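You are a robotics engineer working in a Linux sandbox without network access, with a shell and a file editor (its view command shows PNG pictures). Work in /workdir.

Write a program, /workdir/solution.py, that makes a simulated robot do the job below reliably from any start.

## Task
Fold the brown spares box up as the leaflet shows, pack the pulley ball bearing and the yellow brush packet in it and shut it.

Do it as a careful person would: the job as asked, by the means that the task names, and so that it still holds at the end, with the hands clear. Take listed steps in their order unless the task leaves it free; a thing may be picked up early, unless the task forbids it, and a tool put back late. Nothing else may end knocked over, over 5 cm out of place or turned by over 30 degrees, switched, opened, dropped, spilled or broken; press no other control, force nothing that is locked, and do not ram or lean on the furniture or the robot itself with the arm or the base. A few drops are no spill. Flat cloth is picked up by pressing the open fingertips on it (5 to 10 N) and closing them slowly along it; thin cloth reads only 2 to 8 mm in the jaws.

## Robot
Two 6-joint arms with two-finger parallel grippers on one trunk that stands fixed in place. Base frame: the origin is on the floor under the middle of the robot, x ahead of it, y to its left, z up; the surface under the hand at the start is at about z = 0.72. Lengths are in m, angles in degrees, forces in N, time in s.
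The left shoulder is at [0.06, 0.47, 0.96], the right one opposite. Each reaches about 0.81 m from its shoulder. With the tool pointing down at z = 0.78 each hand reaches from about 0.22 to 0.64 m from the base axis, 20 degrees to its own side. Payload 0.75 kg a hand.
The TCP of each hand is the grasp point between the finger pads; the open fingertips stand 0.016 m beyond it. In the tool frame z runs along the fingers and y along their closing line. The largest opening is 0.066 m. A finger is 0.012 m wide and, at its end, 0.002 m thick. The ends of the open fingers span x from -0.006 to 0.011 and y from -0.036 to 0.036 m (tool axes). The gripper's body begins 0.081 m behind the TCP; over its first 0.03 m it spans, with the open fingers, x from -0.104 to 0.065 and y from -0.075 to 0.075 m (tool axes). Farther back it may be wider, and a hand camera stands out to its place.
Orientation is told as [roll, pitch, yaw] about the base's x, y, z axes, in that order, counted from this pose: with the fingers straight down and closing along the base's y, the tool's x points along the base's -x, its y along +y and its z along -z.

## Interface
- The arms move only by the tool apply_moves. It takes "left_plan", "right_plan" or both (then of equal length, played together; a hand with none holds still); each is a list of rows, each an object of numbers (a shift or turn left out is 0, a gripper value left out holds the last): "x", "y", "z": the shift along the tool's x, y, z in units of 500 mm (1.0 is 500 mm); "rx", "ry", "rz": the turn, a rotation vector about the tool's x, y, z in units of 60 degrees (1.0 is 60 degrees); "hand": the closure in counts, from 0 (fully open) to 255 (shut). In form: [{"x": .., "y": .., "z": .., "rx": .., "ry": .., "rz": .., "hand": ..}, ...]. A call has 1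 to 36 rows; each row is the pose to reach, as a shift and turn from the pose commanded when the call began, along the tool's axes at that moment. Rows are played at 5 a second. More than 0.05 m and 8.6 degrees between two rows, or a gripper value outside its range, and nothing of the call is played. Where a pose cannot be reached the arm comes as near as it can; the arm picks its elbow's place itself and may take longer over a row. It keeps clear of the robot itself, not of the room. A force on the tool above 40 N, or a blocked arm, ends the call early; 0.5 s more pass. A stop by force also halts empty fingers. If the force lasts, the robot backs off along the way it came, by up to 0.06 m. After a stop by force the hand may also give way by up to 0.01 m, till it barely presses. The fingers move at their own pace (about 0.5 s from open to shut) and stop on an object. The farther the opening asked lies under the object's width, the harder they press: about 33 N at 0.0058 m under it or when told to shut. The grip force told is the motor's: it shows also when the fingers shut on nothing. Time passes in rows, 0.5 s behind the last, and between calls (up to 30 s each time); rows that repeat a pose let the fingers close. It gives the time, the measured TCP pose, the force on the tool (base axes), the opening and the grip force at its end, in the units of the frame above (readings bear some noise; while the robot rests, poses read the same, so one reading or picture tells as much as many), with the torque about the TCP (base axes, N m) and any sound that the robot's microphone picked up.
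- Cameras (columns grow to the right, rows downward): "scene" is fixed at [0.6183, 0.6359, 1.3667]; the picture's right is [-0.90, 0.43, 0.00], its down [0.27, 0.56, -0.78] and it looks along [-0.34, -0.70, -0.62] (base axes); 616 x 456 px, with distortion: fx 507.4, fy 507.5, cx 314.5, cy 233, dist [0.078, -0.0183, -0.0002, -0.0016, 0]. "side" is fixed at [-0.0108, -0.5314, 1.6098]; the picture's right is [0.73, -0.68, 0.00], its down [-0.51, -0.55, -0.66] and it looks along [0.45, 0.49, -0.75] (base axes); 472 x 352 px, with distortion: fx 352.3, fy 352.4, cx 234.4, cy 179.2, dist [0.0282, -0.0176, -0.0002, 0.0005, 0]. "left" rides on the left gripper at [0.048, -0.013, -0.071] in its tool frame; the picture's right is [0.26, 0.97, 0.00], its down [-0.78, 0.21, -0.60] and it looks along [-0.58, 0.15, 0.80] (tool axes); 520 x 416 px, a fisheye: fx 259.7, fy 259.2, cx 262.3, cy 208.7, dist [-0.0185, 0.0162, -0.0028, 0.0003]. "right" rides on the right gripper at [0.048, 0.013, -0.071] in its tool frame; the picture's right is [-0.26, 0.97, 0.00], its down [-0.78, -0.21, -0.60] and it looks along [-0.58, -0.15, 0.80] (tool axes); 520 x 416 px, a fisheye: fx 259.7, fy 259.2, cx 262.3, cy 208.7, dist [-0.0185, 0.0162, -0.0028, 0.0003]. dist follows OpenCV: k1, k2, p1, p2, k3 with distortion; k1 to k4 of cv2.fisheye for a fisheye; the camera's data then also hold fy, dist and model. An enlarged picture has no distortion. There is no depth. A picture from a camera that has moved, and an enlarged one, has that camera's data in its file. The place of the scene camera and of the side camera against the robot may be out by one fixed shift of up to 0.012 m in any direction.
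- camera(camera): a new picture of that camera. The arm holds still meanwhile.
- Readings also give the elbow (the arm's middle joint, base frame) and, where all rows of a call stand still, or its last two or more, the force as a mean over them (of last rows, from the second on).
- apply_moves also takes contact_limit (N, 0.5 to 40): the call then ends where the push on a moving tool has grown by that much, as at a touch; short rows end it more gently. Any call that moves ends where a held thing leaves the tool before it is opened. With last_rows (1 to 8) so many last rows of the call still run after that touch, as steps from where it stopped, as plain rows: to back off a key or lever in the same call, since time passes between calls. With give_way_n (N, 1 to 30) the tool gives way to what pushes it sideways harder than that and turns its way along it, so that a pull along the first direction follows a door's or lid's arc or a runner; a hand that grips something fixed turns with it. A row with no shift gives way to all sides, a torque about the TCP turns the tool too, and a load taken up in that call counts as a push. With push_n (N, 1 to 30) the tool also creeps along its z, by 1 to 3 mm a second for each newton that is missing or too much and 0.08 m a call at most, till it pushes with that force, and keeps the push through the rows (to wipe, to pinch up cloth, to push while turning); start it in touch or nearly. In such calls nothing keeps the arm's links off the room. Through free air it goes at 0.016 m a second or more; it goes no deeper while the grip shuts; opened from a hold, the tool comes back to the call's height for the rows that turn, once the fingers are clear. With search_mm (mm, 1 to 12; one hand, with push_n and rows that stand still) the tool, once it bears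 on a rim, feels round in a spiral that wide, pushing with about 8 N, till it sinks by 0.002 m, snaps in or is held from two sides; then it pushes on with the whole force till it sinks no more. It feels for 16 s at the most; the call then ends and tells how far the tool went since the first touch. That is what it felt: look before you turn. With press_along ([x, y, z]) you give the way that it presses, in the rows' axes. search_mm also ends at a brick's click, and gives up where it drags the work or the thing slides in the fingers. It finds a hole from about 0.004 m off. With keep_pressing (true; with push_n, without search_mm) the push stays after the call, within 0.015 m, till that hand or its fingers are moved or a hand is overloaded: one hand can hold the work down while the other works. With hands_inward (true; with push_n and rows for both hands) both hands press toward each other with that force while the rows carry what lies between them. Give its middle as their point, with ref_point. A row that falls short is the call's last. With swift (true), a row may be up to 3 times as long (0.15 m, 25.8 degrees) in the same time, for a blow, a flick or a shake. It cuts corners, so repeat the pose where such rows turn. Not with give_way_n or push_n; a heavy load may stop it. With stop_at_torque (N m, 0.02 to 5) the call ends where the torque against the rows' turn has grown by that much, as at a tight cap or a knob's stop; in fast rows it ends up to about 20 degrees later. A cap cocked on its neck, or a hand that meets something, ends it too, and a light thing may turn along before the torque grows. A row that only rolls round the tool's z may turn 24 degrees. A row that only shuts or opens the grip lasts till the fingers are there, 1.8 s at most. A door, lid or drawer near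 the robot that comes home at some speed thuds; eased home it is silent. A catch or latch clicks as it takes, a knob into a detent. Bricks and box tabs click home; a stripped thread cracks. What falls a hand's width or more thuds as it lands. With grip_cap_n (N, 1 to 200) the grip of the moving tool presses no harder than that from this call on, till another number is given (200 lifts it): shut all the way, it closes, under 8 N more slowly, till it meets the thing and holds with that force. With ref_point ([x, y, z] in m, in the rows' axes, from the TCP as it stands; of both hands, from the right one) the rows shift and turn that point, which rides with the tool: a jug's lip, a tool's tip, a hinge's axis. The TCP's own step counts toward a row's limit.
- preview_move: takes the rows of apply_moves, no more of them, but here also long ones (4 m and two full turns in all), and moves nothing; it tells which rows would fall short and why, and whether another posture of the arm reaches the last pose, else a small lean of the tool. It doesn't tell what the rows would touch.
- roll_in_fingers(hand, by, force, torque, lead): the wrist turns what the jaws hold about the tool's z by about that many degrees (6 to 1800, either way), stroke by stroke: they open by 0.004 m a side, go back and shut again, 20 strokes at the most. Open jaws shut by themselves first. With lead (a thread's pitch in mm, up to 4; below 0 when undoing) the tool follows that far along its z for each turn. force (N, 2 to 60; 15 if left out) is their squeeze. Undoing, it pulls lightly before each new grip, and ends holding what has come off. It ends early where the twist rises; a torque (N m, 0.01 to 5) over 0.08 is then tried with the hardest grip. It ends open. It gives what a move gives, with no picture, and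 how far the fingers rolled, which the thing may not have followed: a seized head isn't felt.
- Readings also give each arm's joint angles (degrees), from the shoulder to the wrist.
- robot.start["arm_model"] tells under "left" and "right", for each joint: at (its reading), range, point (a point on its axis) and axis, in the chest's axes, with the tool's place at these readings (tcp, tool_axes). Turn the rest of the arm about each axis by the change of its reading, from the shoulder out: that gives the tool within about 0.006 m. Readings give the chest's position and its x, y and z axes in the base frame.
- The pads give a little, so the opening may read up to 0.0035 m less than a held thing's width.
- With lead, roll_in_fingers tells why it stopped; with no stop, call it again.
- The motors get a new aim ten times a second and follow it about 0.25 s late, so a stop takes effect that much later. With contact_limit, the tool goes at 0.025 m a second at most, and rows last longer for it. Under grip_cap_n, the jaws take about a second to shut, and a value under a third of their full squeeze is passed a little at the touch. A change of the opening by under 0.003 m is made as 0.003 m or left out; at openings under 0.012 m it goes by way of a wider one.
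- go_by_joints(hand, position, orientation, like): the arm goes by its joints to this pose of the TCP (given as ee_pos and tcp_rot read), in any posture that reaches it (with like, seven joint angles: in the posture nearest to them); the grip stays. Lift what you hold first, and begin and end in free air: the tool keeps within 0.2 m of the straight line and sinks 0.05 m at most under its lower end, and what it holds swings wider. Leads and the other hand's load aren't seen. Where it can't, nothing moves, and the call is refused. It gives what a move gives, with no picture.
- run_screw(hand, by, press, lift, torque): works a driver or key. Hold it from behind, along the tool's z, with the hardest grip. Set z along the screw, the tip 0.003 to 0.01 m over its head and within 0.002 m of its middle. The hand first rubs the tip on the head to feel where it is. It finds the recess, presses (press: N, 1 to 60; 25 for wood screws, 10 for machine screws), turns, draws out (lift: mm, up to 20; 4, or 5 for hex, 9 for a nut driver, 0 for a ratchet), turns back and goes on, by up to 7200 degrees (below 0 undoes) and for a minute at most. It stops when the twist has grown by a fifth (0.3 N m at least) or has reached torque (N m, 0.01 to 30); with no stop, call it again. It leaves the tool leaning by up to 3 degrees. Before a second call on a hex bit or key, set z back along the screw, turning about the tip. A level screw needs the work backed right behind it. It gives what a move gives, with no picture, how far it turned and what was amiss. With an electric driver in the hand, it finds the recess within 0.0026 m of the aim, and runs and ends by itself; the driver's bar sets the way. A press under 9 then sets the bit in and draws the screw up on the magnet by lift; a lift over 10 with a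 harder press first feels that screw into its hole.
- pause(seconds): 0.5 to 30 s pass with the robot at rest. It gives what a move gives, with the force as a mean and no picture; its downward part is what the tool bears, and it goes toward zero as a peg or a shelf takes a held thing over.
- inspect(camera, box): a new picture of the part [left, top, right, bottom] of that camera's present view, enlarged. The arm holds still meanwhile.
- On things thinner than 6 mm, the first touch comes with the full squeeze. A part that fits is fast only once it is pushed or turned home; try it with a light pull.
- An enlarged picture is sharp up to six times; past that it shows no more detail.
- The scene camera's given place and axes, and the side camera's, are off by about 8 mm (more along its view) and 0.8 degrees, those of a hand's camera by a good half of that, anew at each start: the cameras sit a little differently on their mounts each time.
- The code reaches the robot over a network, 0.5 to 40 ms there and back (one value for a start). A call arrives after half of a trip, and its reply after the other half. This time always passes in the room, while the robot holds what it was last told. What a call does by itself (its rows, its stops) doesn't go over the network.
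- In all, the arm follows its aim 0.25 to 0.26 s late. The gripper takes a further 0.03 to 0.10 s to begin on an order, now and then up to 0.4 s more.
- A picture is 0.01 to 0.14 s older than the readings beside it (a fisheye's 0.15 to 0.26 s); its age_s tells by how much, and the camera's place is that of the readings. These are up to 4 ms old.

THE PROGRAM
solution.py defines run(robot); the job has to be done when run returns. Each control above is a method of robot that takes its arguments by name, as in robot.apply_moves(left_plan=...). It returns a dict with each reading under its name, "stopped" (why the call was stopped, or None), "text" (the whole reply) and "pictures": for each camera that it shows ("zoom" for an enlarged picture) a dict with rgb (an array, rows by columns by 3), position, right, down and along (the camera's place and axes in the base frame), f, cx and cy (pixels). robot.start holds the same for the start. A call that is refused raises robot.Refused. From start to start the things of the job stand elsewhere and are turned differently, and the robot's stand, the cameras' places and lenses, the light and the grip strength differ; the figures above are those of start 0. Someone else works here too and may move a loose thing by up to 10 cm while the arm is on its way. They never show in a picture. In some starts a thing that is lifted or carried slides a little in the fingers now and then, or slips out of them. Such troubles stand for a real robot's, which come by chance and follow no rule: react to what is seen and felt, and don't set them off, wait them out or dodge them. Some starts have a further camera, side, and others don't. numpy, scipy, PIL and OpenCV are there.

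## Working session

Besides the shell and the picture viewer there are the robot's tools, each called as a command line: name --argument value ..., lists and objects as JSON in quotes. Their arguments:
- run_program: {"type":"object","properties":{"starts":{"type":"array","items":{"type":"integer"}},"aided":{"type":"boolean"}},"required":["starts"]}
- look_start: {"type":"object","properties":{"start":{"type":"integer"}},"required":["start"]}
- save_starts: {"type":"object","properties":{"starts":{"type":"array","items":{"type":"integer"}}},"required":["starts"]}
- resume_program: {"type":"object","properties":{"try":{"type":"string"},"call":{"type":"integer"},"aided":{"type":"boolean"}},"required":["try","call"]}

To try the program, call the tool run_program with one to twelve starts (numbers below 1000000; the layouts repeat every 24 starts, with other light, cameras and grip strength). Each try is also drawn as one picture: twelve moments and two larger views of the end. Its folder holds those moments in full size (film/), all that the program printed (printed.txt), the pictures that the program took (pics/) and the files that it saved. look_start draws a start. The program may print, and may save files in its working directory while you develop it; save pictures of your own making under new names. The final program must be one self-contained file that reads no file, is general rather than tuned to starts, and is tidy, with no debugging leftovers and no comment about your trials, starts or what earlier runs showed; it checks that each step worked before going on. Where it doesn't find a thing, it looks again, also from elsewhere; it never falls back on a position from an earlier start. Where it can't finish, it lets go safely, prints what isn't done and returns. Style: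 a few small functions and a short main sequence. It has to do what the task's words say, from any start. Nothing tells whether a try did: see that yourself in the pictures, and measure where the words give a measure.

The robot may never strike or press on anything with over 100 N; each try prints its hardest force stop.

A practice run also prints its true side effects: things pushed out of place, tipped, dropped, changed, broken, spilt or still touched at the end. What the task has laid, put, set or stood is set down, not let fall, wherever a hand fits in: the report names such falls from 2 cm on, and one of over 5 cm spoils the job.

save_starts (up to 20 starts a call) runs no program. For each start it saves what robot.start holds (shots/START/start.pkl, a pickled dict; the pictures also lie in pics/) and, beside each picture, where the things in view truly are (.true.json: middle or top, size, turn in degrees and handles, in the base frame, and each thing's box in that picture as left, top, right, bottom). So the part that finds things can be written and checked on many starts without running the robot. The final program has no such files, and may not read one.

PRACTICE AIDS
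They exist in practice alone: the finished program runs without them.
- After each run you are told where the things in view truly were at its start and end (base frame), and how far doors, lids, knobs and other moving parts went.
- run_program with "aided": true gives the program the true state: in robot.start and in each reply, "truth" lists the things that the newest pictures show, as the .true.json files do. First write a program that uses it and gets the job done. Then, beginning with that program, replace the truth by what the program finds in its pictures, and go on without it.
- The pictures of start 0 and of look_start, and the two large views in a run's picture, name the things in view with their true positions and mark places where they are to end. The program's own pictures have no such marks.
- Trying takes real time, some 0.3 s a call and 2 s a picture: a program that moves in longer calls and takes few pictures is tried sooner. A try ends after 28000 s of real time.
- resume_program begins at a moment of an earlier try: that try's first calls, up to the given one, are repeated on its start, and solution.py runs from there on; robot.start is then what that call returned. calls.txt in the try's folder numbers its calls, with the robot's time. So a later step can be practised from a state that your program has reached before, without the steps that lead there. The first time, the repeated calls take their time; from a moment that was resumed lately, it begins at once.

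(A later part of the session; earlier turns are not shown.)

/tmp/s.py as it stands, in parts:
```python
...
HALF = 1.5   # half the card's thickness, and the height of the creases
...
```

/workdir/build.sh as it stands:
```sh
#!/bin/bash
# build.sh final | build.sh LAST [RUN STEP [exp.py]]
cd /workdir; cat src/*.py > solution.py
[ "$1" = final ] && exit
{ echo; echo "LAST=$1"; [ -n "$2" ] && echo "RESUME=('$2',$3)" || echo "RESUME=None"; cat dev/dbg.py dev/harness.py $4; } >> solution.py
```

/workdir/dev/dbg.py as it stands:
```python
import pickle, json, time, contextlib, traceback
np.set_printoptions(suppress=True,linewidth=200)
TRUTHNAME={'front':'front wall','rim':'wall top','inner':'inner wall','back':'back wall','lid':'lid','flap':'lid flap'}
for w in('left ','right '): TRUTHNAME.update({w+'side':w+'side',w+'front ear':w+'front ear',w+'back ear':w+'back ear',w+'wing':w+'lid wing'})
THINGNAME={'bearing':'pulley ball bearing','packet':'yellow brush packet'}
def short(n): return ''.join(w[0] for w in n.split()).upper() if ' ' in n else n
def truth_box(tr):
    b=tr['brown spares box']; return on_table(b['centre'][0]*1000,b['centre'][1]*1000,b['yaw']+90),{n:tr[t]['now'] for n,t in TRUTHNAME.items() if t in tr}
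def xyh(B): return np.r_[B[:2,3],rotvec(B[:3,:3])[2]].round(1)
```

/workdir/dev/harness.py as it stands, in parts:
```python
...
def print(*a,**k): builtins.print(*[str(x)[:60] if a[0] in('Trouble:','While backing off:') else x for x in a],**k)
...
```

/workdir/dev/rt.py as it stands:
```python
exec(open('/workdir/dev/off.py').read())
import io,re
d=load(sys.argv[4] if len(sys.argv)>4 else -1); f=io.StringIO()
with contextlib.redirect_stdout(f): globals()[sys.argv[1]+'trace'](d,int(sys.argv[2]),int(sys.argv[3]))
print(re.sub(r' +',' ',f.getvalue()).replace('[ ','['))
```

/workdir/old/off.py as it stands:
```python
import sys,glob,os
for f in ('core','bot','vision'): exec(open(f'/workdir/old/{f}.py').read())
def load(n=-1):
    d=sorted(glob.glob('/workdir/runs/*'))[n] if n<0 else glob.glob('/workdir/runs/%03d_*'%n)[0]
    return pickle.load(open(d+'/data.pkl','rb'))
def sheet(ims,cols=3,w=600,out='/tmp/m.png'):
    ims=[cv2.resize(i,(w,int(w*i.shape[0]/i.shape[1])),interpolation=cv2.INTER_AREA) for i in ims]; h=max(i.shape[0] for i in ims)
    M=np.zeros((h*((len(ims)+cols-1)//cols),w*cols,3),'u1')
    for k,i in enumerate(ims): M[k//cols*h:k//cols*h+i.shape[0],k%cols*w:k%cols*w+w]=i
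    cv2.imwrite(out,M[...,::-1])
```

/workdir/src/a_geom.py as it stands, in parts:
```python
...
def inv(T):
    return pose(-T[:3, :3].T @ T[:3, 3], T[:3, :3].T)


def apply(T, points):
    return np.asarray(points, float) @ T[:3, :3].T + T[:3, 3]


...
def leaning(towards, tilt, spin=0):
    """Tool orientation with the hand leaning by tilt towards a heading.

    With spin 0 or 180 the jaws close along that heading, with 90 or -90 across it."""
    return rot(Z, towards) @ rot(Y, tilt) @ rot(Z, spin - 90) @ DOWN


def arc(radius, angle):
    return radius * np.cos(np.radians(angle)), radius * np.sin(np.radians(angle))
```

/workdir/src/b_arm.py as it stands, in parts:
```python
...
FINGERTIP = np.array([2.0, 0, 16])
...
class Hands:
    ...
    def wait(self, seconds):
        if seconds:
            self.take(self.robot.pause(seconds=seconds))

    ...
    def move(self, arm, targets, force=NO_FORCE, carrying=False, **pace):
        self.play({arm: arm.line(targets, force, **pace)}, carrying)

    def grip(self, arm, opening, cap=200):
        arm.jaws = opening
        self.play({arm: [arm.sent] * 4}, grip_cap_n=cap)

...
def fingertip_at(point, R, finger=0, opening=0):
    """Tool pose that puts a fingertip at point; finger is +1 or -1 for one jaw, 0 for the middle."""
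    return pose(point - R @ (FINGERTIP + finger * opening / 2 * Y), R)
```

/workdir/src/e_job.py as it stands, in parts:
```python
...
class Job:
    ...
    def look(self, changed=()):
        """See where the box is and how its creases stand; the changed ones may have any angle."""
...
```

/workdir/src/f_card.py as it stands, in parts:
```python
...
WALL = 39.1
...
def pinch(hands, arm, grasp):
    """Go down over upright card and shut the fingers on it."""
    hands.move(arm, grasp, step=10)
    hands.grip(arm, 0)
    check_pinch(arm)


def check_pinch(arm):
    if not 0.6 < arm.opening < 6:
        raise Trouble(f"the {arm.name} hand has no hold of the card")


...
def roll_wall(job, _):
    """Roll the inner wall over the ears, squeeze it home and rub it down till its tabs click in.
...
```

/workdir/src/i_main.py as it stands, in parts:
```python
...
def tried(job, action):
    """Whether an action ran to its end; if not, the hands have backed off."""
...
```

```bash
cd /workdir && python dev/summ.py 066; cat /tmp/dry2.py | head -40; cat dev/dry.py | head -80
```

```text
== 066_start27 |0@46 |1@59 |2@72 8 28 87 |3@133 7 22 86 |4@183 89 |5@211 90 |6@226 86 |7@253 87 |8@268 0/1/31 30/0/37 |9@301 53/33/78 45/30/78 30/78 45/17/78 45/17/78 45/18/78 44/17/78 44/17/78 49/18/78 46/17/78 calls 710 sim 1361 real 1052 c
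    9: * call 358 stopped row 2 (right hand): the force on the tool passed its limit at 40
    9: Not done: roll the inner wall in, fold up the flap, fold up the right wing, fold up the left wing, pack the bearing, pack the packet, raise the lid, s
    9: END front=46 rim=17 inner=78 back=0 lid=-0 flap=0 LS=87 LFE=89 LBE=88 LW=0 RS=86 RFE=89 RBE=86 RW=0
== 066_start33 |0@46 |1@59 |2@59 22 85 |3@101 8 26 86 |4@152 -10 89 |5@179 86 |6@194 86 |7@221 90 |8@236 2/8/6 40/10/5 |9@268 54/36/7 36/7 cc 89/84/95 |10@333 7 34 47 |11@395 26 92 |12@440 8 7 7 7 7 40 96 |13@546 |14@564 |15@582 36/0 39/0 |16@632 52/52/27 52/52/27 52/52/27 52/52/27 52/52/27 52/52/27 52/52/27 calls 765 sim 1532 real 1093 c
    9: * call 278 stopped row 3 (right hand): the force on the tool passed its limit at 40
    16: Trouble: the right hand has no hold of the card
    16: Trouble: the right hand has no hold of the card
    16: Trouble: the right hand has no hold of the card
    16: Trouble: the right hand has no hold of the card
    16: Trouble: the right hand has no hold of the card
    16: Trouble: the right hand has no hold of the card
    16: Not done: shut the lid
    16: END front=89 rim=86 inner=93 back=52 lid=52 flap=27 LS=89 LFE=90 LBE=88 LW=95 RS=89 RFE=90 RBE=89 RW=91
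== 066_start34 |0@46 |1@59 |2@72 8 23 84 |3@133 7 27 86 |4@183 87 |5@210 86 |6@225 86 |7@252 -11 -11 -11 88 |8@294 4/9/5 40/10/4 |9@326 55/32/6 32/6 55/32/22 30/21 cc 89/81/98 |10@433 6 31 51 |11@496 7 37 95 |12@559 43 95 |13@592 |14@610 |15@628 36/0 39/0 38/0 41/0 |16@709 87/94/86 The box is folded, packed and  calls 758 sim 1456 real 1050 c
    7: Trouble: no hand can get there
    7: Trouble: no hand can get there
    7: Trouble: no hand can get there
    9: * call 336 stopped row 2 (right hand): the force on the tool passed its limit at 40
    9: * call 370 stopped row 2 (right hand): the force on the tool passed its limit at 40
    16: END front=89 rim=84 inner=95 back=87 lid=94 flap=86 LS=89 LFE=90 LBE=89 LW=94 RS=90 RFE=90 RBE=89 RW=94
== 066_start35 |0@46 |1@59 |2@72 28 86 |3@115 25 85 |4@148 -10 88 |5@175 86 |6@190 87 |7@217 86 |8@232 1/18/-0 38/20/-1 |9@269 cc 89/83/96 |10@305 17 50 |11@349 28 90 |12@394 41 98 |13@426 |14@444 |15@462 36/0 39/0 |16@512 87/96/84 The box is folded, packed and  calls 567 sim 1146 real 797 cp
    #426 look [282.1 77.7 -12.3] off [7.1 -3.3 -0.3] pur 0.98 LW=97(98) RW=97(90)
    #441 look [280.4 82. -12.5] off [7.4 -4. -0.5] pur 0.98 RW=97(90)
    #459 look [280.1 82. -12.4] off [7.1 -4. -0.4] pur 0.98 RW=96(90)
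    16: END front=89 rim=86 inner=93 back=87 lid=96 flap=84 LS=90 LFE=90 LBE=89 LW=97 RS=90 RFE=90 RBE=89 RW=90
== 066_start36 |0@49 |1@62 |2@75 7 25 86 |3@135 22 86 |4@167 -11 89 |5@194 86 |6@209 89 |7@236 90 |8@251 6/3/1 40/12/-0 |9@283 54/36/2 36/2 cc 89/81/98 |10@359 6 32 49 |11@420 27 96 |12@464 40 96 |13@496 |14@514 |15@532 36/0 40/1 |16@582 87/93/86 The box is folded, packed and  calls 630 sim 1276 real 881 cp
    s: #46 spot bearing 0.30 NO
    9: * call 292 stopped row 4 (right hand): the force on the tool passed its limit at 40
    16: END front=89 rim=84 inner=95 back=87 lid=93 flap=86 LS=89 LFE=90 LBE=89 LW=95 RS=90 RFE=90 RBE=89 RW=95
== 066_start37 |0@46 |1@59 |2@72 7 28 86 |3@132 8 25 85 |4@182 89 |5@209 86 |6@224 87 |7@251 88 |8@266 0/6/18 39/6/16 |9@299 cc 89/81/98 |10@336 7 33 48 |11@397 25 92 |12@442 38 95 |13@474 |14@492 |15@510 36/0 39/0 39/0 42/0 |16@591 87/94/85 The box is folded, packed and  calls 641 sim 1261 real 890 cp
    16: END front=89 rim=84 inner=95 back=87 lid=94 flap=85 LS=89 LFE=90 LBE=89 LW=94 RS=90 RFE=90 RBE=89 RW=91
== 066_start39 |0@46 |1@59 |2@72 7 27 86 |3@132 7 27 86 |4@183 84 |5@211 85 |6@226 86 |7@253 90 |8@268 4/8/3 40/10/2 |9@301 53/39/4 39/4 cc 89/83/96 |10@362 8 36 47 |11@424 27 92 |12@469 7 54 96 |13@519 |14@537 |15@555 36/0 39/0 |16@605 87/93/86 The box is folded, packed and  calls 667 sim 1319 real 951 cp
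    9: * call 311 stopped row 2 (right hand): the force on the tool passed its limit at 42
    16: END front=89 rim=85 inner=94 back=87 lid=93 flap=86 LS=89 LFE=90 LBE=89 LW=95 RS=90 RFE=90 RBE=89 RW=92
== 066_start40 |0@46 |1@59 |2@72 22 86 |3@115 27 86 |4@147 -11 90 |5@174 86 |6@189 86 |7@216 86 |8@231 2/10/6 40/13/4 |9@264 cc 89/82/97 |10@297 6 19 51 |11@360 30 94 |12@406 41 97 |13@438 |14@456 |15@474 36/0 40/1 |16@524 87/93/86 The box is folded, packed and  calls 588 sim 1187 real 807 cp
    16: END front=89 rim=84 inner=95 back=87 lid=93 flap=86 LS=89 LFE=90 LBE=89 LW=95 RS=90 RFE=90 RBE=89 RW=93
== 066_start41 |0@46 |1@59 |2@59 8 24 85 |3@120 7 28 86 |4@170 -8 90 |5@198 87 |6@213 -13 89 |7@240 90 |8@255 5/4/0 7/5/1 43/6/0 |9@305 72/13/1 13/1 82/145/4 72/94/1 72/94/1 72/94/1 72/94/1 72/94/1 calls 512 sim 974 real 688 cpu
    9: Trouble: the inner wall has sprung back
    9: * call 389 stopped row 6 (right hand): the force on the tool passed its limit at 40
    9: * call 411 stopped row 4 (right hand): the force on the tool passed its limit at 40
    9: * call 433 stopped row 4 (right hand): the force on the tool passed its limit at 40
    9: * call 455 stopped row 4 (right hand): the force on the tool passed its limit at 40
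    9: * call 477 stopped row 4 (right hand): the force on the tool passed its limit at 40
    9: * call 499 stopped row 4 (right hand): the force on the tool passed its limit at 40
    9: Not done: roll the inner wall in, fold up the flap, fold up the right wing, fold up the left wing, pack the bearing, pack the packet, raise the lid, s
    9: END front=72 rim=94 inner=1 back=0 lid=-0 flap=-0 LS=83 LFE=102 LBE=86 LW=0 RS=83 RFE=101 RBE=84 RW=0
== 066_start45 |0@46 |1@59 |2@59 6 28 85 |3@119 7 28 86 |4@169 -10 90 |5@196 86 |6@211 -13 90 |7@238 86 |8@253 4/6/2 40/13/1 |9@285 53/36/3 53/36/3 cc 89/82/97 |10@356 6 35 49 |11@417 27 95 |12@462 42 95 |13@494 |14@512 |15@530 36/0 39/0 |16@580 86/91/88 The box is folded, packed and  calls 625 sim 1241 real 908 cp
    9: * call 294 stopped row 4 (right hand): the force on the tool passed its limit at 40
    #561 look [308.3 2.4 78. ] off [2.3 8.4 0. ] pur 0.99 back=43(36) lid=-9(0) RBE=85(89) LBE=83(89)
    #580 look [309.2 1.1 76.5] off [2.2 8.1 0.5] pur 0.99 back=36(39) lid=4(0) RW=91(95) front=85(89) RBE=85(89) LBE=82(89)
    #624 look [308.1 -8.5 77.7] off [2.1 7.5 0.7] pur 0.98 back=87(86) lid=92(91) flap=86(88) RBE=85(89) LBE=82(89)
    16: END front=89 rim=84 inner=95 back=86 lid=91 flap=88 LS=88 LFE=90 LBE=89 LW=94 RS=90 RFE=90 RBE=89 RW=94
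exec(open('/workdir/dev/dry.py').read())
j=DryJob((335,20,90)); R=j.hands.right; L=j.hands.left
for place in ((335,20,90),(345,35,90),(335,0,90),(335,20,100),(335,0,105)):
    B=on_table(*place); frame=B@pose([-61.5,0,0],rot(Z,180)); out=[]
    held=pressing_pose(B,(45,0),heading(B),40); ql=L.posture(held); CL=np.vstack(cloud(L,ql,0))
    q=R.posture(frame@fingertip_at(np.array([39,0,3]),leaning(0,0,180)))
    for slope in range(100,141,5):
        T=frame@fingertip_at(np.array([39,0,3]),leaning(0,90-slope,180)); q,miss=R.solve(T,q)
        C=cloud(R,q,3); out.append('%d:m%.0f l%.0f h%.0f'%(slope,miss,margin(R,q),dist(np.vstack(C),CL)))
    print(place,*out,q.round())
exec(open('/workdir/dev/off.py').read()); exec(open('/workdir/dev/clear.py').read())
_cmd=Arm.command
def _c(self,q,force):
    T=_cmd(self,q,force); return (q.copy(),T)
Arm.command=_c
LEAFS=((435,-228,-73),(500,-220,-80),(550,-210,-93),(585,-50,-85),(590,-115,-94),(615,10,-90),(600,60,-46))
LEAF=[inv(on_table(*c)) for c in LEAFS]
def leaflet(P):
    out=[]
    for T in LEAF:
        p=apply(T,P); out.append(np.sqrt(np.maximum(-p[:,0],0)**2+np.maximum((0.36*p[:,2]-p[:,1])*.94,0)**2+np.maximum(p[:,2]-265,0)**2).min())
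    return min(out)
class DryHands(Hands):
    def __init__(s,job):
        st=start(3); s.job=job; s.left,s.right=s.arms=Arm(st,'left'),Arm(st,'right'); s.clear(); s.every=3; s.clicks=0; s.held=1.7
        for a in s.arms: a.angles=PARK.copy(); a.reset(None); a.sent=(PARK,None); a.unsure=False
    def clear(s): s.m=dict(hands=999,platform=999,leaflet=999,limit=999,q4=999,table=999,card=999,transit=999); s.rows=0; s.where={}; s.transit=False
    def wait(s,t): s.rows+=5*t
    def picture(s,arm): s.rows+=4
    def low(s,k,v,a):
        if v<s.m[k]: s.m[k]=v; s.where[k]=(a.name[0],round(s.rows/5),a.forward(a.angles)[:3,3].round().tolist())
    def play(s,commands,carrying=False,**kw):
        if not any(commands.values()): return
        n=max(map(len,commands.values())); s.rows+=n+3; s.clicks+=1
        for i in sorted(set(range(0,n,s.every))|{n-1}):
            for a,c in commands.items():
                if c: a.sent=c[min(i,len(c)-1)]; a.angles=a.sent[0]; a.opening=a.jaws or s.held
            C=[cloud(a,a.angles,a.jaws) for a in s.arms]; A=[np.vstack(c) for c in C]
            s.low('hands',dist(A[0][::2],A[1][::2]),s.left); card=card_cloud(s.job.box,s.job.angles) if s.job.angles else []
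            for a,P,c in zip(s.arms,A,C):
                if a not in commands: continue
                s.low('platform',platform(P),a); s.low('leaflet',leaflet(P),a); s.low('limit',margin(a,a.angles),a)
                s.low('table',c[1][:,2].min()-720,a); s.low('card',dist(card,c[1]),a)
                if s.transit: s.low('transit',dist(card,c[0]),a)
                if a.goal[2,3]<760: s.low('q4',abs(a.angles[4]),a)
def sorted_out(p): return p
class DryJob(Job):
    def __init__(s,box,bearing=(393,183),packet=(416,-233,-55),leaves=LEAFS[1:]):
        s.box=on_table(*box); s.angles={}; s.bends={}; s.hands=DryHands(s); s.locked=False; s.things={BEARING:on_table(*bearing),PACKET:on_table(*packet)}
        s.top=GRID[...,0]>200; s.room=distance_to(filled(np.array([apply(on_table(*c),[[0,0,0],[400,0,0],[400,300,0],[0,300,0]]) for c in leaves])))
    def arrive(s,*a): s.hands.transit=True; Job.arrive(s,*a); s.hands.transit=False
    def look(s,changed=()):
        s.angles={**dict.fromkeys(changed,-10),**s.angles}
        x,y=np.clip(blank_shape(s.box,s.angles).mean((0,1))[:2],(300,-60),(385,75)); s.view({a:(x-10,y+a.side*115) for a in s.hands.arms})
    def spot(s,*a): return True
    def run(s,tag,f,*a):
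        h=s.hands; h.clear(); t=time.process_time()
        try: f(*a); e=''
        except Trouble as x: e='!! '+str(x)
        print('%-28s'%tag,' '.join('%s=%.0f'%kv for kv in h.m.items()),'t=%.0f'%(h.rows/5),{k:v for k,v in h.where.items() if h.m[k]<dict(limit=4,q4=12,table=10).get(k,10)} or '',e)
    def step(s,st):
        s.hands.held=st.subject.width if isinstance(st.subject,Thing) else 1.7
        if st.done(s,st.subject): return
        if st.place is not None and apart(s.box,st.place)>18: s.run('  bring',bring_box,s,st.place)
        def go():
            st.act(s,st.subject)
            if st.subject=='front': s.angles.update(rim=14,inner=14)
            s.find(st.subject) if isinstance(st.subject,Thing) else s.look(st.creases)
        s.run(st.what,go)
Stroke.tip=lambda s: apply(inv(s.frame)@s.arm.goal,FINGERTIP+s.finger*s.opening/2*Y)[::2]
```

```bash
cd /workdir && python dev/rt.py roll 265 400 067_start26 2>&1 | tail -40; python dev/rt.py roll 265 400 065_start26 2>&1 | tail -40;  python dev/rt.py roll 306 330 066_start41 2>&1 | tail -30
```

```text
278 lead [-18 52] [-17 55] trail [14 19] F [7 7] op46 | 72 50 44 ear 88 hinge [8 45] edge [-27 53] [339 17 90] t 0 
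279 lead [-20 42] [-21 46] trail [6 15] F [6 10] op38 | 73 61 53 ear 92 hinge [7 44] edge [-29 39] [339 17 90] t 0 
280 lead [-20 36] [-20 39] trail [3 13] F [6 17] op32 | 76 58 70 ear 91 hinge [5 44] edge [-29 30] [339 17 90] t 0 
281 lead [-19 29] [-20 34] trail [2 7] F [-3 17] op30 | 84 44 99 ear 89 hinge [0 46] edge [-25 19] [339 17 90] t 0 
282 lead [-20 27] [-20 34] trail [2 6] F [-2 21] op30 | 85 50 98 ear 89 hinge [-2 45] edge [-24 16] [339 17 90] t 0 
283 lead [-18 22] [-19 25] trail [0 11] F [1 1] op22 | 87 58 98 ear 89 hinge [-3 44] edge [-20 12] [339 17 90] t 0 
284 lead [-18 22] [-19 25] trail [1 11] F [3 2] op22 | 87 58 98 ear 89 hinge [-3 44] edge [-20 12] [339 17 90] t 0 
285 lead [-17 22] [-17 23] trail [1 17] F [-4 0] op19 | 88 56 102 ear 89 hinge [-4 45] edge [-19 11] [339 17 90] t 1 
286 lead [-17 22] [-17 23] trail [1 17] F [9 0] op19 | 88 56 102 ear 89 hinge [-4 45] edge [-19 11] [339 17 90] t 1 
287 lead [-13 24] [-14 24] trail [0 22] F [-4 0] op13 | 89 58 112 ear 90 hinge [-5 44] edge [-12 8] [340 17 90] t 2 
288 lead [-14 25] [-14 24] trail [-1 25] F [14 2] op13 | 89 58 112 ear 90 hinge [-5 44] edge [-12 8] [340 17 90] t 4 
289 lead [-10 24] [-11 24] trail [-1 24] F [9 2] op9 | 91 60 119 ear 90 hinge [-6 44] edge [-6 7] [341 17 90] t 3 
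290 lead [-10 24] [-11 24] trail [-1 24] F [9 2] op9 | 91 60 119 ear 90 hinge [-6 44] edge [-6 7] [341 17 90] t 3 
291 lead [-9 15] [-10 13] trail [-1 15] F [7 6] op8 | 91 60 119 ear 90 hinge [-6 44] edge [-6 7] [341 17 90] t 0 
292 lead [-15 15] [-14 13] trail [0 15] F [2 3] op15 | 89 55 113 ear 90 hinge [-5 45] edge [-13 9] [341 17 90] t 0 
293 lead [-15 23] [-14 24] trail [0 23] F [-2 -10] op16 | 89 52 112 ear 89 hinge [-5 45] edge [-15 10] [341 17 90] t 2 
294 lead [-9 24] [-10 24] trail [-1 24] F [-3 -11] op8 | 91 57 122 ear 90 hinge [-6 44] edge [-6 8] [342 17 90] t 2 
295 lead [-10 25] [-11 24] trail [-1 25] F [3 -8] op9 | 91 58 120 ear 90 hinge [-6 44] edge [-7 8] [342 17 90] t 2 
296 lead [-9 11] [-10 13] trail [-1 11] F [9 0] op9 | 91 60 119 ear 90 hinge [-6 44] edge [-6 7] [342 17 90] t 0 
297 lead [-15 12] [-14 13] trail [0 12] F [4 -1] op15 | 90 54 116 ear 90 hinge [-5 45] edge [-12 9] [342 17 90] t 0 
298 lead [-15 23] [-14 24] trail [0 23] F [-2 -10] op15 | 89 50 114 ear 90 hinge [-5 45] edge [-15 10] [342 17 90] t 2 
299 lead [-9 23] [-11 24] trail [-1 23] F [-3 -10] op8 | 91 57 122 ear 90 hinge [-6 44] edge [-6 8] [342 17 91] t 2 
300 lead [-10 23] [-11 24] trail [-1 23] F [-9 -8] op9 | 91 58 120 ear 90 hinge [-6 44] edge [-7 8] [342 17 91] t 2 
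301 lead [-9 8] [-10 13] trail [0 8] F [6 -3] op9 | 91 60 119 ear 90 hinge [-6 44] edge [-6 7] [342 17 90] t 0 
302 lead [-13 9] [-14 13] trail [2 9] F [1 -3] op15 | 90 55 117 ear 90 hinge [-5 45] edge [-11 8] [342 17 90] t 0 
303 lead [-17 23] [-14 24] trail [-1 23] F [-7 -11] op16 | 89 51 114 ear 90 hinge [-5 45] edge [-14 10] [342 17 90] t 3 
304 lead [-10 23] [-11 24] trail [-2 23] F [-1 -10] op8 | 91 58 122 ear 90 hinge [-6 44] edge [-6 8] [343 17 91] t 3 
305 lead [-11 24] [-11 24] trail [-2 24] F [-12 -10] op9 | 91 58 121 ear 90 hinge [-6 44] edge [-7 7] [343 17 91] t 3 
306 lead [-9 7] [-10 13] trail [0 7] F [-1 -3] op8 | 91 61 119 ear 90 hinge [-6 44] edge [-6 7] [342 17 91] t 0 
307 lead [-13 7] [-14 13] trail [2 7] F [0 -3] op15 | 90 54 117 ear 90 hinge [-6 45] edge [-11 8] [342 17 91] t 0 
308 lead [-16 23] [-14 24] trail [-1 23] F [-7 -10] op15 | 89 51 115 ear 90 hinge [-5 45] edge [-14 10] [343 17 91] t 3 
309 lead [-26 29] [-22 24] trail [4 29] F [-4 -7] op30 | 84 42 93 ear 89 hinge [0 46] edge [-29 23] [342 17 91] t 0 
310 lead [-31 78] [-27 74] trail [-1 78] F [-1 -8] op30 | 80 40 87 ear 88 hinge [3 46] edge [-29 30] [344 11 90] t 11 
311 lead [-31 79] [-28 74] trail [-1 79] F [-1 -7] op30 | 80 40 87 ear 88 hinge [4 46] edge [-29 30] [344 11 91] t 11 
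312 lead [-29 96] [-35 74] trail [1 97] F [-4 -6] op30 | 74 37 84 ear 87 hinge [9 45] edge [-27 36] [340 3 90] t 14 
313 lead [-24 119] [-24 119] trail [6 120] F [-1 -7] op30 | 52 32 72 ear 87 hinge [24 39] edge [-9 54] [339 8 89] t 0 
314 lead [-22 174] [-22 174] trail [44 174] F [-11 -4] op66 | 52 32 72 ear 87 hinge [24 39] edge [-9 54] [339 8 89] t 0 
315 lead [-22 174] [-22 174] trail [44 174] F [-11 -3] op66 | 52 32 72 ear 87 hinge [24 39] edge [-9 54] [339 8 89] t 0 
317 lead [-21 174] [-22 174] trail [44 174] F [-11 -3] op66 | 52 32 72 ear 87 hinge [24 39] edge [-9 54] [339 8 89] t 0 

265 lead [78 87] [76 90] trail [136 72] F [0 4] op60 | 34 4 27 ear 88 hinge [38 27] edge [54 60] [338 18 90] t 0 
266 lead [78 87] [76 90] trail [136 71] F [0 3] op60 | 34 4 27 ear 88 hinge [38 27] edge [54 61] [338 18 90] t 0 
267 lead [78 35] [76 36] trail [136 19] F [-1 5] op60 | 34 4 27 ear 88 hinge [38 27] edge [54 61] [338 18 90] t 0 
268 lead [47 45] [47 46] trail [100 17] F [0 4] op60 | 38 5 29 ear 88 hinge [36 30] edge [47 65] [338 17 90] t 0 
269 lead [16 58] [15 60] trail [62 20] F [5 5] op60 | 67 6 31 ear 88 hinge [18 44] edge [9 79] [338 17 90] t 0 
270 lead [-7 61] [-7 63] trail [32 21] F [6 5] op55 | 86 8 33 ear 89 hinge [2 47] edge [-20 76] [339 17 90] t 0 
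271 lead [-16 52] [-17 55] trail [17 19] F [13 9] op47 | 91 17 53 ear 93 hinge [-3 47] edge [-37 59] [339 17 90] t 0 
272 lead [-21 41] [-22 46] trail [5 15] F [7 10] op37 | 91 46 62 ear 94 hinge [-6 45] edge [-40 33] [339 17 90] t 0 
273 lead [-19 31] [-21 38] trail [3 9] F [3 10] op32 | 87 74 63 ear 90 hinge [-5 43] edge [-31 17] [339 17 90] t 0 
274 lead [-20 27] [-20 34] trail [1 6] F [-4 18] op29 | 87 88 61 ear 89 hinge [-5 41] edge [-25 11] [339 17 90] t 0 
275 lead [-19 26] [-20 34] trail [3 5] F [-5 20] op30 | 88 91 59 ear 89 hinge [-5 41] edge [-25 10] [339 17 90] t 0 
276 lead [-20 23] [-20 25] trail [1 12] F [1 2] op24 | 88 93 54 ear 89 hinge [-5 40] edge [-26 10] [339 17 89] t 0 
277 lead [-20 24] [-20 25] trail [1 12] F [4 3] op24 | 88 93 55 ear 89 hinge [-5 41] edge [-26 10] [339 17 90] t 0 
278 lead [-17 23] [-18 23] trail [1 18] F [12 3] op19 | 88 95 59 ear 89 hinge [-5 40] edge [-23 8] [339 17 90] t 0 
279 lead [-17 27] [-15 24] trail [0 27] F [14 3] op17 | 88 96 62 ear 89 hinge [-6 40] edge [-21 7] [339 17 90] t 2 
280 lead [-16 26] [-15 24] trail [0 26] F [9 4] op16 | 88 94 64 ear 89 hinge [-6 40] edge [-20 7] [340 17 90] t 2 
281 lead [-12 27] [-13 24] trail [0 27] F [18 4] op12 | 90 72 98 ear 91 hinge [-7 43] edge [-13 7] [340 17 90] t 1 
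282 lead [-8 24] [-11 24] trail [0 24] F [-8 -6] op8 | 90 68 112 ear 90 hinge [-7 43] edge [-6 7] [341 17 90] t 0 
283 lead [-9 25] [-11 24] trail [0 25] F [-6 -5] op9 | 90 68 112 ear 90 hinge [-7 43] edge [-6 7] [341 17 90] t 0 
284 lead [-9 8] [-10 13] trail [0 8] F [3 -1] op9 | 89 83 97 ear 90 hinge [-6 41] edge [-6 5] [341 17 90] t 0 click, click
285 lead [-19 9] [-21 13] trail [11 9] F [7 -1] op30 | 89 82 96 ear 90 hinge [-6 42] edge [-7 5] [341 17 90] t 0 
286 lead [-22 67] [-22 63] trail [7 67] F [-2 -8] op30 | 89 82 96 ear 90 hinge [-6 42] edge [-7 5] [341 16 90] t 0 
287 lead [-23 68] [-22 63] trail [7 67] F [-2 -7] op30 | 89 82 96 ear 90 hinge [-6 42] edge [-7 5] [341 16 90] t 0 
288 lead [-14 95] [-22 63] trail [16 97] F [-2 -7] op30 | 89 82 96 ear 90 hinge [-6 42] edge [-7 5] [341 16 90] t 0 
289 lead [-14 117] [-14 118] trail [16 118] F [-1 -7] op30 | 89 82 96 ear 90 hinge [-6 42] edge [-7 5] [341 16 90] t 0 
290 lead [-15 174] [-15 174] trail [51 174] F [-12 -2] op66 | 89 82 96 ear 90 hinge [-6 42] edge [-7 5] [341 16 90] t 0 
291 lead [-14 173] [-15 174] trail [52 174] F [-11 -2] op66 | 89 82 96 ear 90 hinge [-6 42] edge [-7 5] [341 16 90] t 0 
293 lead [-14 173] [-15 174] trail [52 174] F [-10 -2] op66 | 89 82 96 ear 90 hinge [-6 42] edge [-7 5] [341 16 90] t 0 

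306 lead [81 87] [79 90] trail [139 71] F [-1 4] op60 | 43 6 0 ear 90 hinge [33 33] edge [57 61] [339 19 91] t 0 
307 lead [81 87] [79 90] trail [139 71] F [0 4] op60 | 43 6 0 ear 90 hinge [33 33] edge [57 61] [339 19 91] t 0 
308 lead [81 34] [79 36] trail [139 18] F [-2 4] op60 | 43 6 0 ear 90 hinge [33 33] edge [57 61] [339 19 91] t 0 
309 lead [51 45] [51 46] trail [104 17] F [0 4] op60 | 51 7 1 ear 90 hinge [28 37] edge [47 69] [339 19 91] t 0 
310 lead [19 58] [18 60] trail [65 19] F [6 6] op60 | 73 8 1 ear 90 hinge [12 46] edge [18 82] [339 18 91] t 0 
311 lead [-4 61] [-4 63] trail [35 21] F [8 6] op56 | 92 13 4 ear 100 hinge [-3 47] edge [-16 82] [339 18 91] t 0 
312 lead [-6 51] [-13 55] trail [26 18] F [11 9] op45 | 98 16 3 ear 130 hinge [-8 46] edge [-25 79] [339 18 91] t 0 
313 lead [-13 46] [-19 46] trail [13 19] F [15 17] op38 | 107 24 3 ear 154 hinge [-16 44] edge [-41 70] [339 18 91] t 0 
314 lead [-17 44] [-18 39] trail [6 20] F [8 22] op33 | 111 30 3 ear 155 hinge [-19 42] edge [-48 64] [339 18 91] t 0 
315 lead [-21 41] [-17 34] trail [0 19] F [3 32] op30 | 117 29 3 ear 158 hinge [-23 40] edge [-55 59] [339 18 91] t 0 
316 lead [-24 39] [-17 34] trail [-2 17] F [1 32] op31 | 121 29 3 ear 160 hinge [-26 38] edge [-59 55] [339 18 91] t 0 
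317 lead [-24 38] [-18 26] trail [-3 25] F [3 15] op25 | 123 29 3 ear 160 hinge [-27 37] edge [-61 53] [339 18 91] t 0 
318 lead [-25 39] [-14 23] trail [-7 33] F [4 14] op19 | 125 26 2 ear 157 hinge [-28 37] edge [-61 53] [339 18 91] t 0 
319 lead [-23 39] [-11 24] trail [-8 38] F [2 13] op15 | 125 20 2 ear 153 hinge [-28 38] edge [-58 58] [339 18 91] t 0 
320 lead [-7 29] [-4 24] trail [-7 29] F [1 5] op0 | 113 13 1 ear 136 hinge [-19 43] edge [-42 72] [339 18 91] t 0 
321 lead [-4 29] [-7 29] trail [-4 29] F [10 0] op0 | 110 13 1 ear 129 hinge [-17 44] edge [-37 74] [339 18 91] t 0 
322 lead [-4 29] [-7 29] trail [-4 29] F [10 1] op0 | 109 13 1 ear 129 hinge [-17 44] edge [-37 75] [340 18 91] t 0 
323 lead [19 64] [18 64] trail [19 64] F [-3 -6] op0 | 78 13 1 ear 95 hinge [8 47] edge [6 83] [340 42 91] t 0 
324 lead [19 103] [18 104] trail [19 103] F [-1 -7] op0 | 72 13 1 ear 95 hinge [13 45] edge [15 82] [340 42 91] t 0 
325 lead [18 119] [18 119] trail [18 119] F [-1 -7] op0 | 72 13 1 ear 95 hinge [13 45] edge [15 82] [340 42 91] t 0 
326 lead [27 175] [26 174] trail [93 175] F [-11 -2] op66 | 72 13 1 ear 95 hinge [13 45] edge [15 82] [340 42 91] t 0 
327 lead [27 175] [26 174] trail [93 175] F [-11 -2] op66 | 72 13 1 ear 95 hinge [13 45] edge [15 82] [340 42 91] t 0 
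329 lead [27 175] [26 174] trail [93 175] F [-10 -2] op66 | 72 13 1 ear 95 hinge [13 45] edge [15 82] [340 42 91] t 0 
```

```bash
cd /workdir && python dev/rt.py roll 265 277 067_start26 2>&1 | cut -c1-120
```

```text
265 lead [59 102] [58 105] trail [117 87] F [0 4] op60 | 34 4 27 ear 88 hinge [38 27] edge [54 60] [338 18 90] t 0 
266 lead [60 102] [58 105] trail [118 86] F [0 3] op60 | 34 4 27 ear 88 hinge [38 27] edge [54 61] [338 18 90] t 0 
267 lead [11 48] [10 49] trail [62 16] F [6 5] op60 | 34 4 27 ear 88 hinge [38 27] edge [54 61] [338 18 90] t 0 
268 lead [6 42] [3 43] trail [20 41] F [12 3] op14 | 62 4 27 ear 88 hinge [21 42] edge [19 79] [338 17 90] t 0 
269 lead [4 39] [3 40] trail [19 38] F [13 4] op14 | 64 4 27 ear 88 hinge [20 43] edge [16 79] [338 17 90] t 0 
270 lead [10 39] [9 39] trail [13 39] F [9 4] op2 | 71 8 13 ear 88 hinge [14 45] edge [13 82] [338 17 90] t 0 
271 lead [28 28] [26 28] trail [30 29] F [-8 0] op2 | 41 46 16 ear 88 hinge [30 34] edge [23 70] [339 17 90] t 0 
272 lead [-2 27] [-3 25] trail [57 32] F [-9 -4] op60 | 40 32 24 ear 88 hinge [32 33] edge [28 70] [339 17 90] t 0 
273 lead [-8 83] [-8 84] trail [52 88] F [0 -7] op60 | 40 32 24 ear 88 hinge [32 33] edge [28 70] [339 17 90] t 0 
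274 lead [63 90] [62 90] trail [121 75] F [-9 -5] op60 | 40 32 24 ear 88 hinge [32 33] edge [28 70] [339 17 90] t 0 
275 lead [54 46] [52 48] trail [107 18] F [0 4] op60 | 40 32 24 ear 88 hinge [32 33] edge [28 70] [339 17 90] t 0 
276 lead [13 60] [15 60] trail [59 21] F [5 5] op60 | 56 33 30 ear 88 hinge [22 41] edge [4 73] [339 17 90] t 0 
277 lead [-9 64] [-7 63] trail [30 23] F [7 5] op56 | 70 38 34 ear 88 hinge [12 45] edge [-17 68] [339 17 90] t 0 
```

```bash
cd /workdir && cat > dev/e_roll.py <<'EOF'

ROLL = ((15, 60, 60, 90), (30, 56, 48, 50), (46, 48, 20, 56, -1, 0), (46, 46, -8, 60, -2, 0),
        (46, 44, -28, 57, -3, 0), (46, 36, -22.5, 47, -2, -3), (46, 31, -19, 38, -1, -6), (46, 28, -17, 33, 0, -12),
        (30, 23, -17, 26, 0, -6), (15, 18, -14, 23), (0, 14, -11, 24))

def crease_rim(hands, frame, front, slope):
    def holding(front, slope, depth=1):
        x, z = np.add(arc(WALL, front), arc(depth, slope))
        return frame @ fingertip_at(np.array([x, 0, z + HALF]), leaning(0, 90 - slope, 180))

    arm = hands.right
    hands.move(arm, [holding(front, slope, 60), holding(front, slope, 10)], step=12)
    arm.jaws = 14
    hands.move(arm, holding(70, 85, 4), step=5, turn=4)
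    pinch(hands, arm, holding(70, 85))
    hands.move(arm, holding(35, 80), -3*Z, turn=4, least=5)
    hands.move(arm, holding(0, 75), -10*Z, turn=4, least=8)
    hands.grip(arm, 12)
    hands.grip(arm, 0)
    hands.move(arm, holding(0, 90), -12*Z, turn=4, least=4)
    felt=apply(inv(frame)@arm.pose,FINGERTIP); print('felt',felt.round(1))
    hands.move(arm, holding(0, 105), -14*Z, turn=4, least=4)
    hands.move(arm, holding(0, 118), -14*Z, turn=4, least=4)
    hands.wait(3)
    hands.move(arm, [holding(20, 100),holding(40, 105)], turn=4, least=5)
    check_pinch(arm)
    hands.grip(arm, 50)
    hands.move(arm, holding(40, 105, 60), step=10)

def experiment(j):
    tried(j,lambda: roll_wall(j,0)); j.look(("front","rim","inner"))
EOF
./build.sh 9 062_start26 9 dev/e_roll.py
```

```text
(no output)
```

resume_program --try "062_start26" --call 264 --aided true

```text
start 26: the program ran to its end; ended at 697 s after 69 calls; force stops 0; side effects: none; picture: runs/068_start26/film.png
truly, at the start (base frame, m): brown spares box middle [0.382, 0.117, 0.721], turned -118.0 degrees; pulley ball bearing middle [0.453, 0.305, 0.731], turned 26.0 degrees; brown spares box inside top [0.384, 0.116, 0.723], turned -118.0 degrees; yellow brush packet middle [0.482, -0.14, 0.731], turned 180.0 degrees; brown spares box left front ear middle [0.357, 0.244, 0.721], turned to -0.0 degrees (shut 90.0, open 0.0); brown spares box right back ear middle [0.406, -0.01, 0.721], turned to 0.0 degrees (shut 90.0, open 0.0); brown spares box right side middle [0.335, 0.027, 0.721], turned to 0.0 degrees (shut 90.0, open 0.0); brown spares box left side middle [0.43, 0.206, 0.721], turned to 0.0 degrees (shut 90.0, open 0.0); brown spares box right lid wing middle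 [0.481, -0.039, 0.721], turned to 0.0 degrees (shut 90.0, open 0.0); brown spares box inner wall middle [0.27, 0.176, 0.721], turned to 0.0 degrees (shut 90.0, open 0.0); brown spares box wall top middle [0.29, 0.165, 0.721], turned to -0.0 degrees (shut 90.0, open 0.0); brown spares box front wall middle [0.31, 0.155, 0.721], turned to -0.0 degrees (shut 90.0, open 0.0); brown spares box right front ear middle [0.262, 0.066, 0.721], turned to -0.0 degrees (shut 90.0, open 0.0); brown spares box back wall middle [0.454, 0.078, 0.721], turned to -0.0 degrees (shut 90.0, open 0.0); brown spares box left back ear middle [0.501, 0.168, 0.721], turned to 0.0 degrees (shut 90.0, open 0.0); brown spares box lid middle [0.521, 0.043, 0.721], turned to -0.0 degrees (shut 90.0, open 0.0)
truly, at the end (base frame, m): brown spares box middle [0.34, 0.036, 0.722], turned -1.0 degrees; pulley ball bearing middle [0.474, 0.352, 0.731], turned 26.0 degrees; brown spares box inside top [0.34, 0.037, 0.723], turned -1.0 degrees; yellow brush packet middle [0.523, -0.237, 0.731], turned 179.0 degrees; brown spares box wall top middle [0.338, -0.056, 0.749], turned to 52.7 degrees (shut 90.0, open 0.0); brown spares box inner wall middle [0.338, -0.039, 0.745], turned to 111.8 degrees (shut 90.0, open 0.0); brown spares box left front ear middle [0.274, -0.017, 0.747], turned to 102.0 degrees (shut 90.0, open 0.0); brown spares box front wall middle [0.338, -0.041, 0.734], turned to 38.6 degrees (shut 90.0, open 0.0); brown spares box left back ear middle [0.274, 0.096, 0.747], turned to 86.1 degrees (shut 90.0, open 0.0); brown spares box right front ear middle [0.404, -0.019, 0.747], turned to 102.2 degrees (shut 90.0, open 0.0); brown spares box lid middle [0.342, 0.193, 0.722], turned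 to 0.0 degrees (shut 90.0, open 0.0); brown spares box back wall middle [0.341, 0.117, 0.722], turned to -0.1 degrees (shut 90.0, open 0.0); brown spares box left lid wing middle [0.251, 0.197, 0.722], turned to 0.0 degrees (shut 90.0, open 0.0); brown spares box right back ear middle [0.407, 0.094, 0.747], turned to 85.8 degrees (shut 90.0, open 0.0); brown spares box left side middle [0.252, 0.037, 0.74], turned to 71.5 degrees (shut 90.0, open 0.0); brown spares box lid flap middle [0.343, 0.264, 0.721], turned to -0.0 degrees (shut 90.0, open 0.0)
truly, parts that move: brown spares box left front ear turns from 90 (shut) to 0 (open) degrees: -0 at the start, -0 to 131.1 on the way, 102 at the end; brown spares box right back ear turns from 90 (shut) to 0 (open) degrees: 0 at the start, 0 to 85.9 on the way, 85.8 at the end; brown spares box right side turns from 90 (shut) to 0 (open) degrees: 0 at the start, 0 to 86.4 on the way, 71.9 at the end; brown spares box left side turns from 90 (shut) to 0 (open) degrees: 0 at the start, 0 to 86 on the way, 71.5 at the end; brown spares box right lid wing turns from 90 (shut) to 0 (open) degrees: 0 at the start, 0 to 0 on the way, 0 at the end; brown spares box inner wall turns from 90 (shut) to 0 (open) degrees: 0 at the start, 0 to 155.3 on the way, 111.8 at the end; brown spares box wall top turns from 90 (shut) to 0 (open) degrees: -0 at the start, -0 to 91.1 on the way, 52.7 at the end; brown spares box front wall turns from 90 (shut) to 0 (open) degrees: -0 at the start, -0.3 to 83.3 on the way, 38.6 at the end
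```

```bash
cd /workdir && grep felt runs/$(ls runs | tail -1)/log.txt; python dev/rt.py roll 269 303 2>&1 | cut -c1-150 | sed 's/hinge.*edge/e/'
```

```text
felt [42.3  3.4  3.5]
269 lead [6 40] [4 40] trail [20 39] F [8 4] op14 | 64 4 27 ear 88 e [17 79] [338 18 90] t 0 
270 lead [11 39] [10 39] trail [13 39] F [4 4] op2 | 72 8 12 ear 88 e [13 82] [338 18 90] t 0 
271 lead [26 30] [29 25] trail [29 30] F [-9 0] op3 | 46 24 17 ear 88 e [32 72] [338 18 90] t 0 
272 lead [38 3] [36 3] trail [42 2] F [-3 19] op3 | -0 55 29 ear 88 e [47 43] [338 18 90] t 0 
273 lead [35 4] [31 4] trail [47 1] F [-2 20] op13 | 2 32 32 ear 88 e [60 39] [338 18 90] t 0 
274 lead [39 3] [35 3] trail [43 2] F [-1 19] op4 | -0 45 38 ear 88 e [49 42] [338 18 90] t 0 
275 lead [38 4] [35 3] trail [42 4] F [10 19] op4 | -0 61 38 ear 88 e [37 43] [338 18 90] t 0 
276 lead [38 4] [35 2] trail [42 5] F [13 22] op4 | -0 76 38 ear 88 e [26 42] [338 18 90] t 0 
277 lead [38 4] [35 2] trail [41 5] F [15 24] op4 | -0 90 36 ear 88 e [18 38] [338 18 90] t 0 
278 lead [38 4] [35 2] trail [41 6] F [14 22] op3 | -0 91 35 ear 88 e [17 38] [338 18 90] t 0 
279 lead [30 27] [27 27] trail [33 28] F [16 4] op2 | 35 61 15 ear 88 e [18 65] [338 18 90] t 0 
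280 lead [2 22] [3 21] trail [51 35] F [13 3] op50 | 22 51 23 ear 88 e [35 59] [338 18 90] t 0 
281 lead [-11 78] [-12 78] trail [38 91] F [-2 -7] op50 | 22 51 23 ear 88 e [35 59] [338 18 90] t 0 
282 lead [58 89] [57 90] trail [116 74] F [-8 -5] op60 | 22 51 23 ear 88 e [35 59] [339 17 90] t 0 
283 lead [46 48] [45 50] trail [95 20] F [-2 4] op56 | 22 51 23 ear 88 e [35 59] [339 17 89] t 0 
284 lead [18 54] [17 56] trail [52 19] F [1 4] op48 | 34 58 32 ear 88 e [12 61] [339 17 89] t 0 
285 lead [-10 57] [-11 60] trail [22 25] F [9 3] op45 | 46 51 31 ear 88 e [4 65] [339 17 89] t 0 
286 lead [-23 52] [-31 58] trail [10 19] F [21 10] op46 | 59 50 37 ear 88 e [-12 62] [339 18 90] t 0 
287 lead [-13 39] [-24 48] trail [15 12] F [5 6] op39 | 38 60 55 ear 88 e [-3 49] [342 20 90] t 0 
288 lead [-10 32] [-20 39] trail [14 8] F [4 8] op34 | 33 37 90 ear 90 e [0 41] [342 20 90] t 0 
289 lead [-5 24] [-18 34] trail [17 2] F [6 15] op31 | 25 28 110 ear 89 e [5 34] [342 20 90] t 0 
290 lead [-7 16] [-20 28] trail [19 2] F [8 0] op30 | 33 23 124 ear 94 e [0 28] [342 20 90] t 0 
291 lead [-11 20] [-20 24] trail [18 12] F [14 2] op29 | 47 21 125 ear 122 e [-6 28] [342 20 90] t 2 
292 lead [-12 21] [-19 24] trail [17 22] F [14 2] op29 | 55 25 126 ear 131 e [-9 24] [342 20 90] t 5 
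293 lead [-11 21] [-19 24] trail [18 21] F [15 2] op29 | 55 25 126 ear 131 e [-9 24] [342 20 90] t 5 
294 lead [-11 21] [-19 24] trail [18 22] F [16 2] op29 | 53 27 126 ear 124 e [-8 24] [342 20 90] t 5 
295 lead [-10 19] [-19 24] trail [19 19] F [-13 -8] op29 | 54 27 126 ear 124 e [-9 23] [342 20 90] t 4 
296 lead [-10 21] [-19 24] trail [19 21] F [16 2] op29 | 53 27 126 ear 122 e [-8 23] [342 20 90] t 5 
297 lead [-10 18] [-18 24] trail [19 18] F [-12 -9] op29 | 56 26 126 ear 125 e [-9 23] [342 20 90] t 4 
298 lead [-10 18] [-19 24] trail [19 18] F [-9 -8] op30 | 55 31 122 ear 126 e [-9 23] [342 20 90] t 4 
299 lead [-4 4] [-19 13] trail [25 5] F [16 4] op29 | 46 45 123 ear 105 e [-3 16] [341 19 90] t 0 
300 lead [-4 4] [-18 13] trail [25 5] F [12 4] op29 | 46 41 126 ear 104 e [-3 16] [341 19 90] t 0 
301 lead [-7 15] [-19 24] trail [21 16] F [2 -5] op29 | 50 33 127 ear 113 e [-6 20] [341 19 90] t 4 
302 lead [-8 16] [-19 24] trail [21 17] F [2 -4] op29 | 50 33 127 ear 114 e [-6 20] [341 19 90] t 4 
303 lead [-11 21] [-19 24] trail [18 22] F [16 2] op28 | 52 27 128 ear 120 e [-8 23] [342 19 90] t 6 
```

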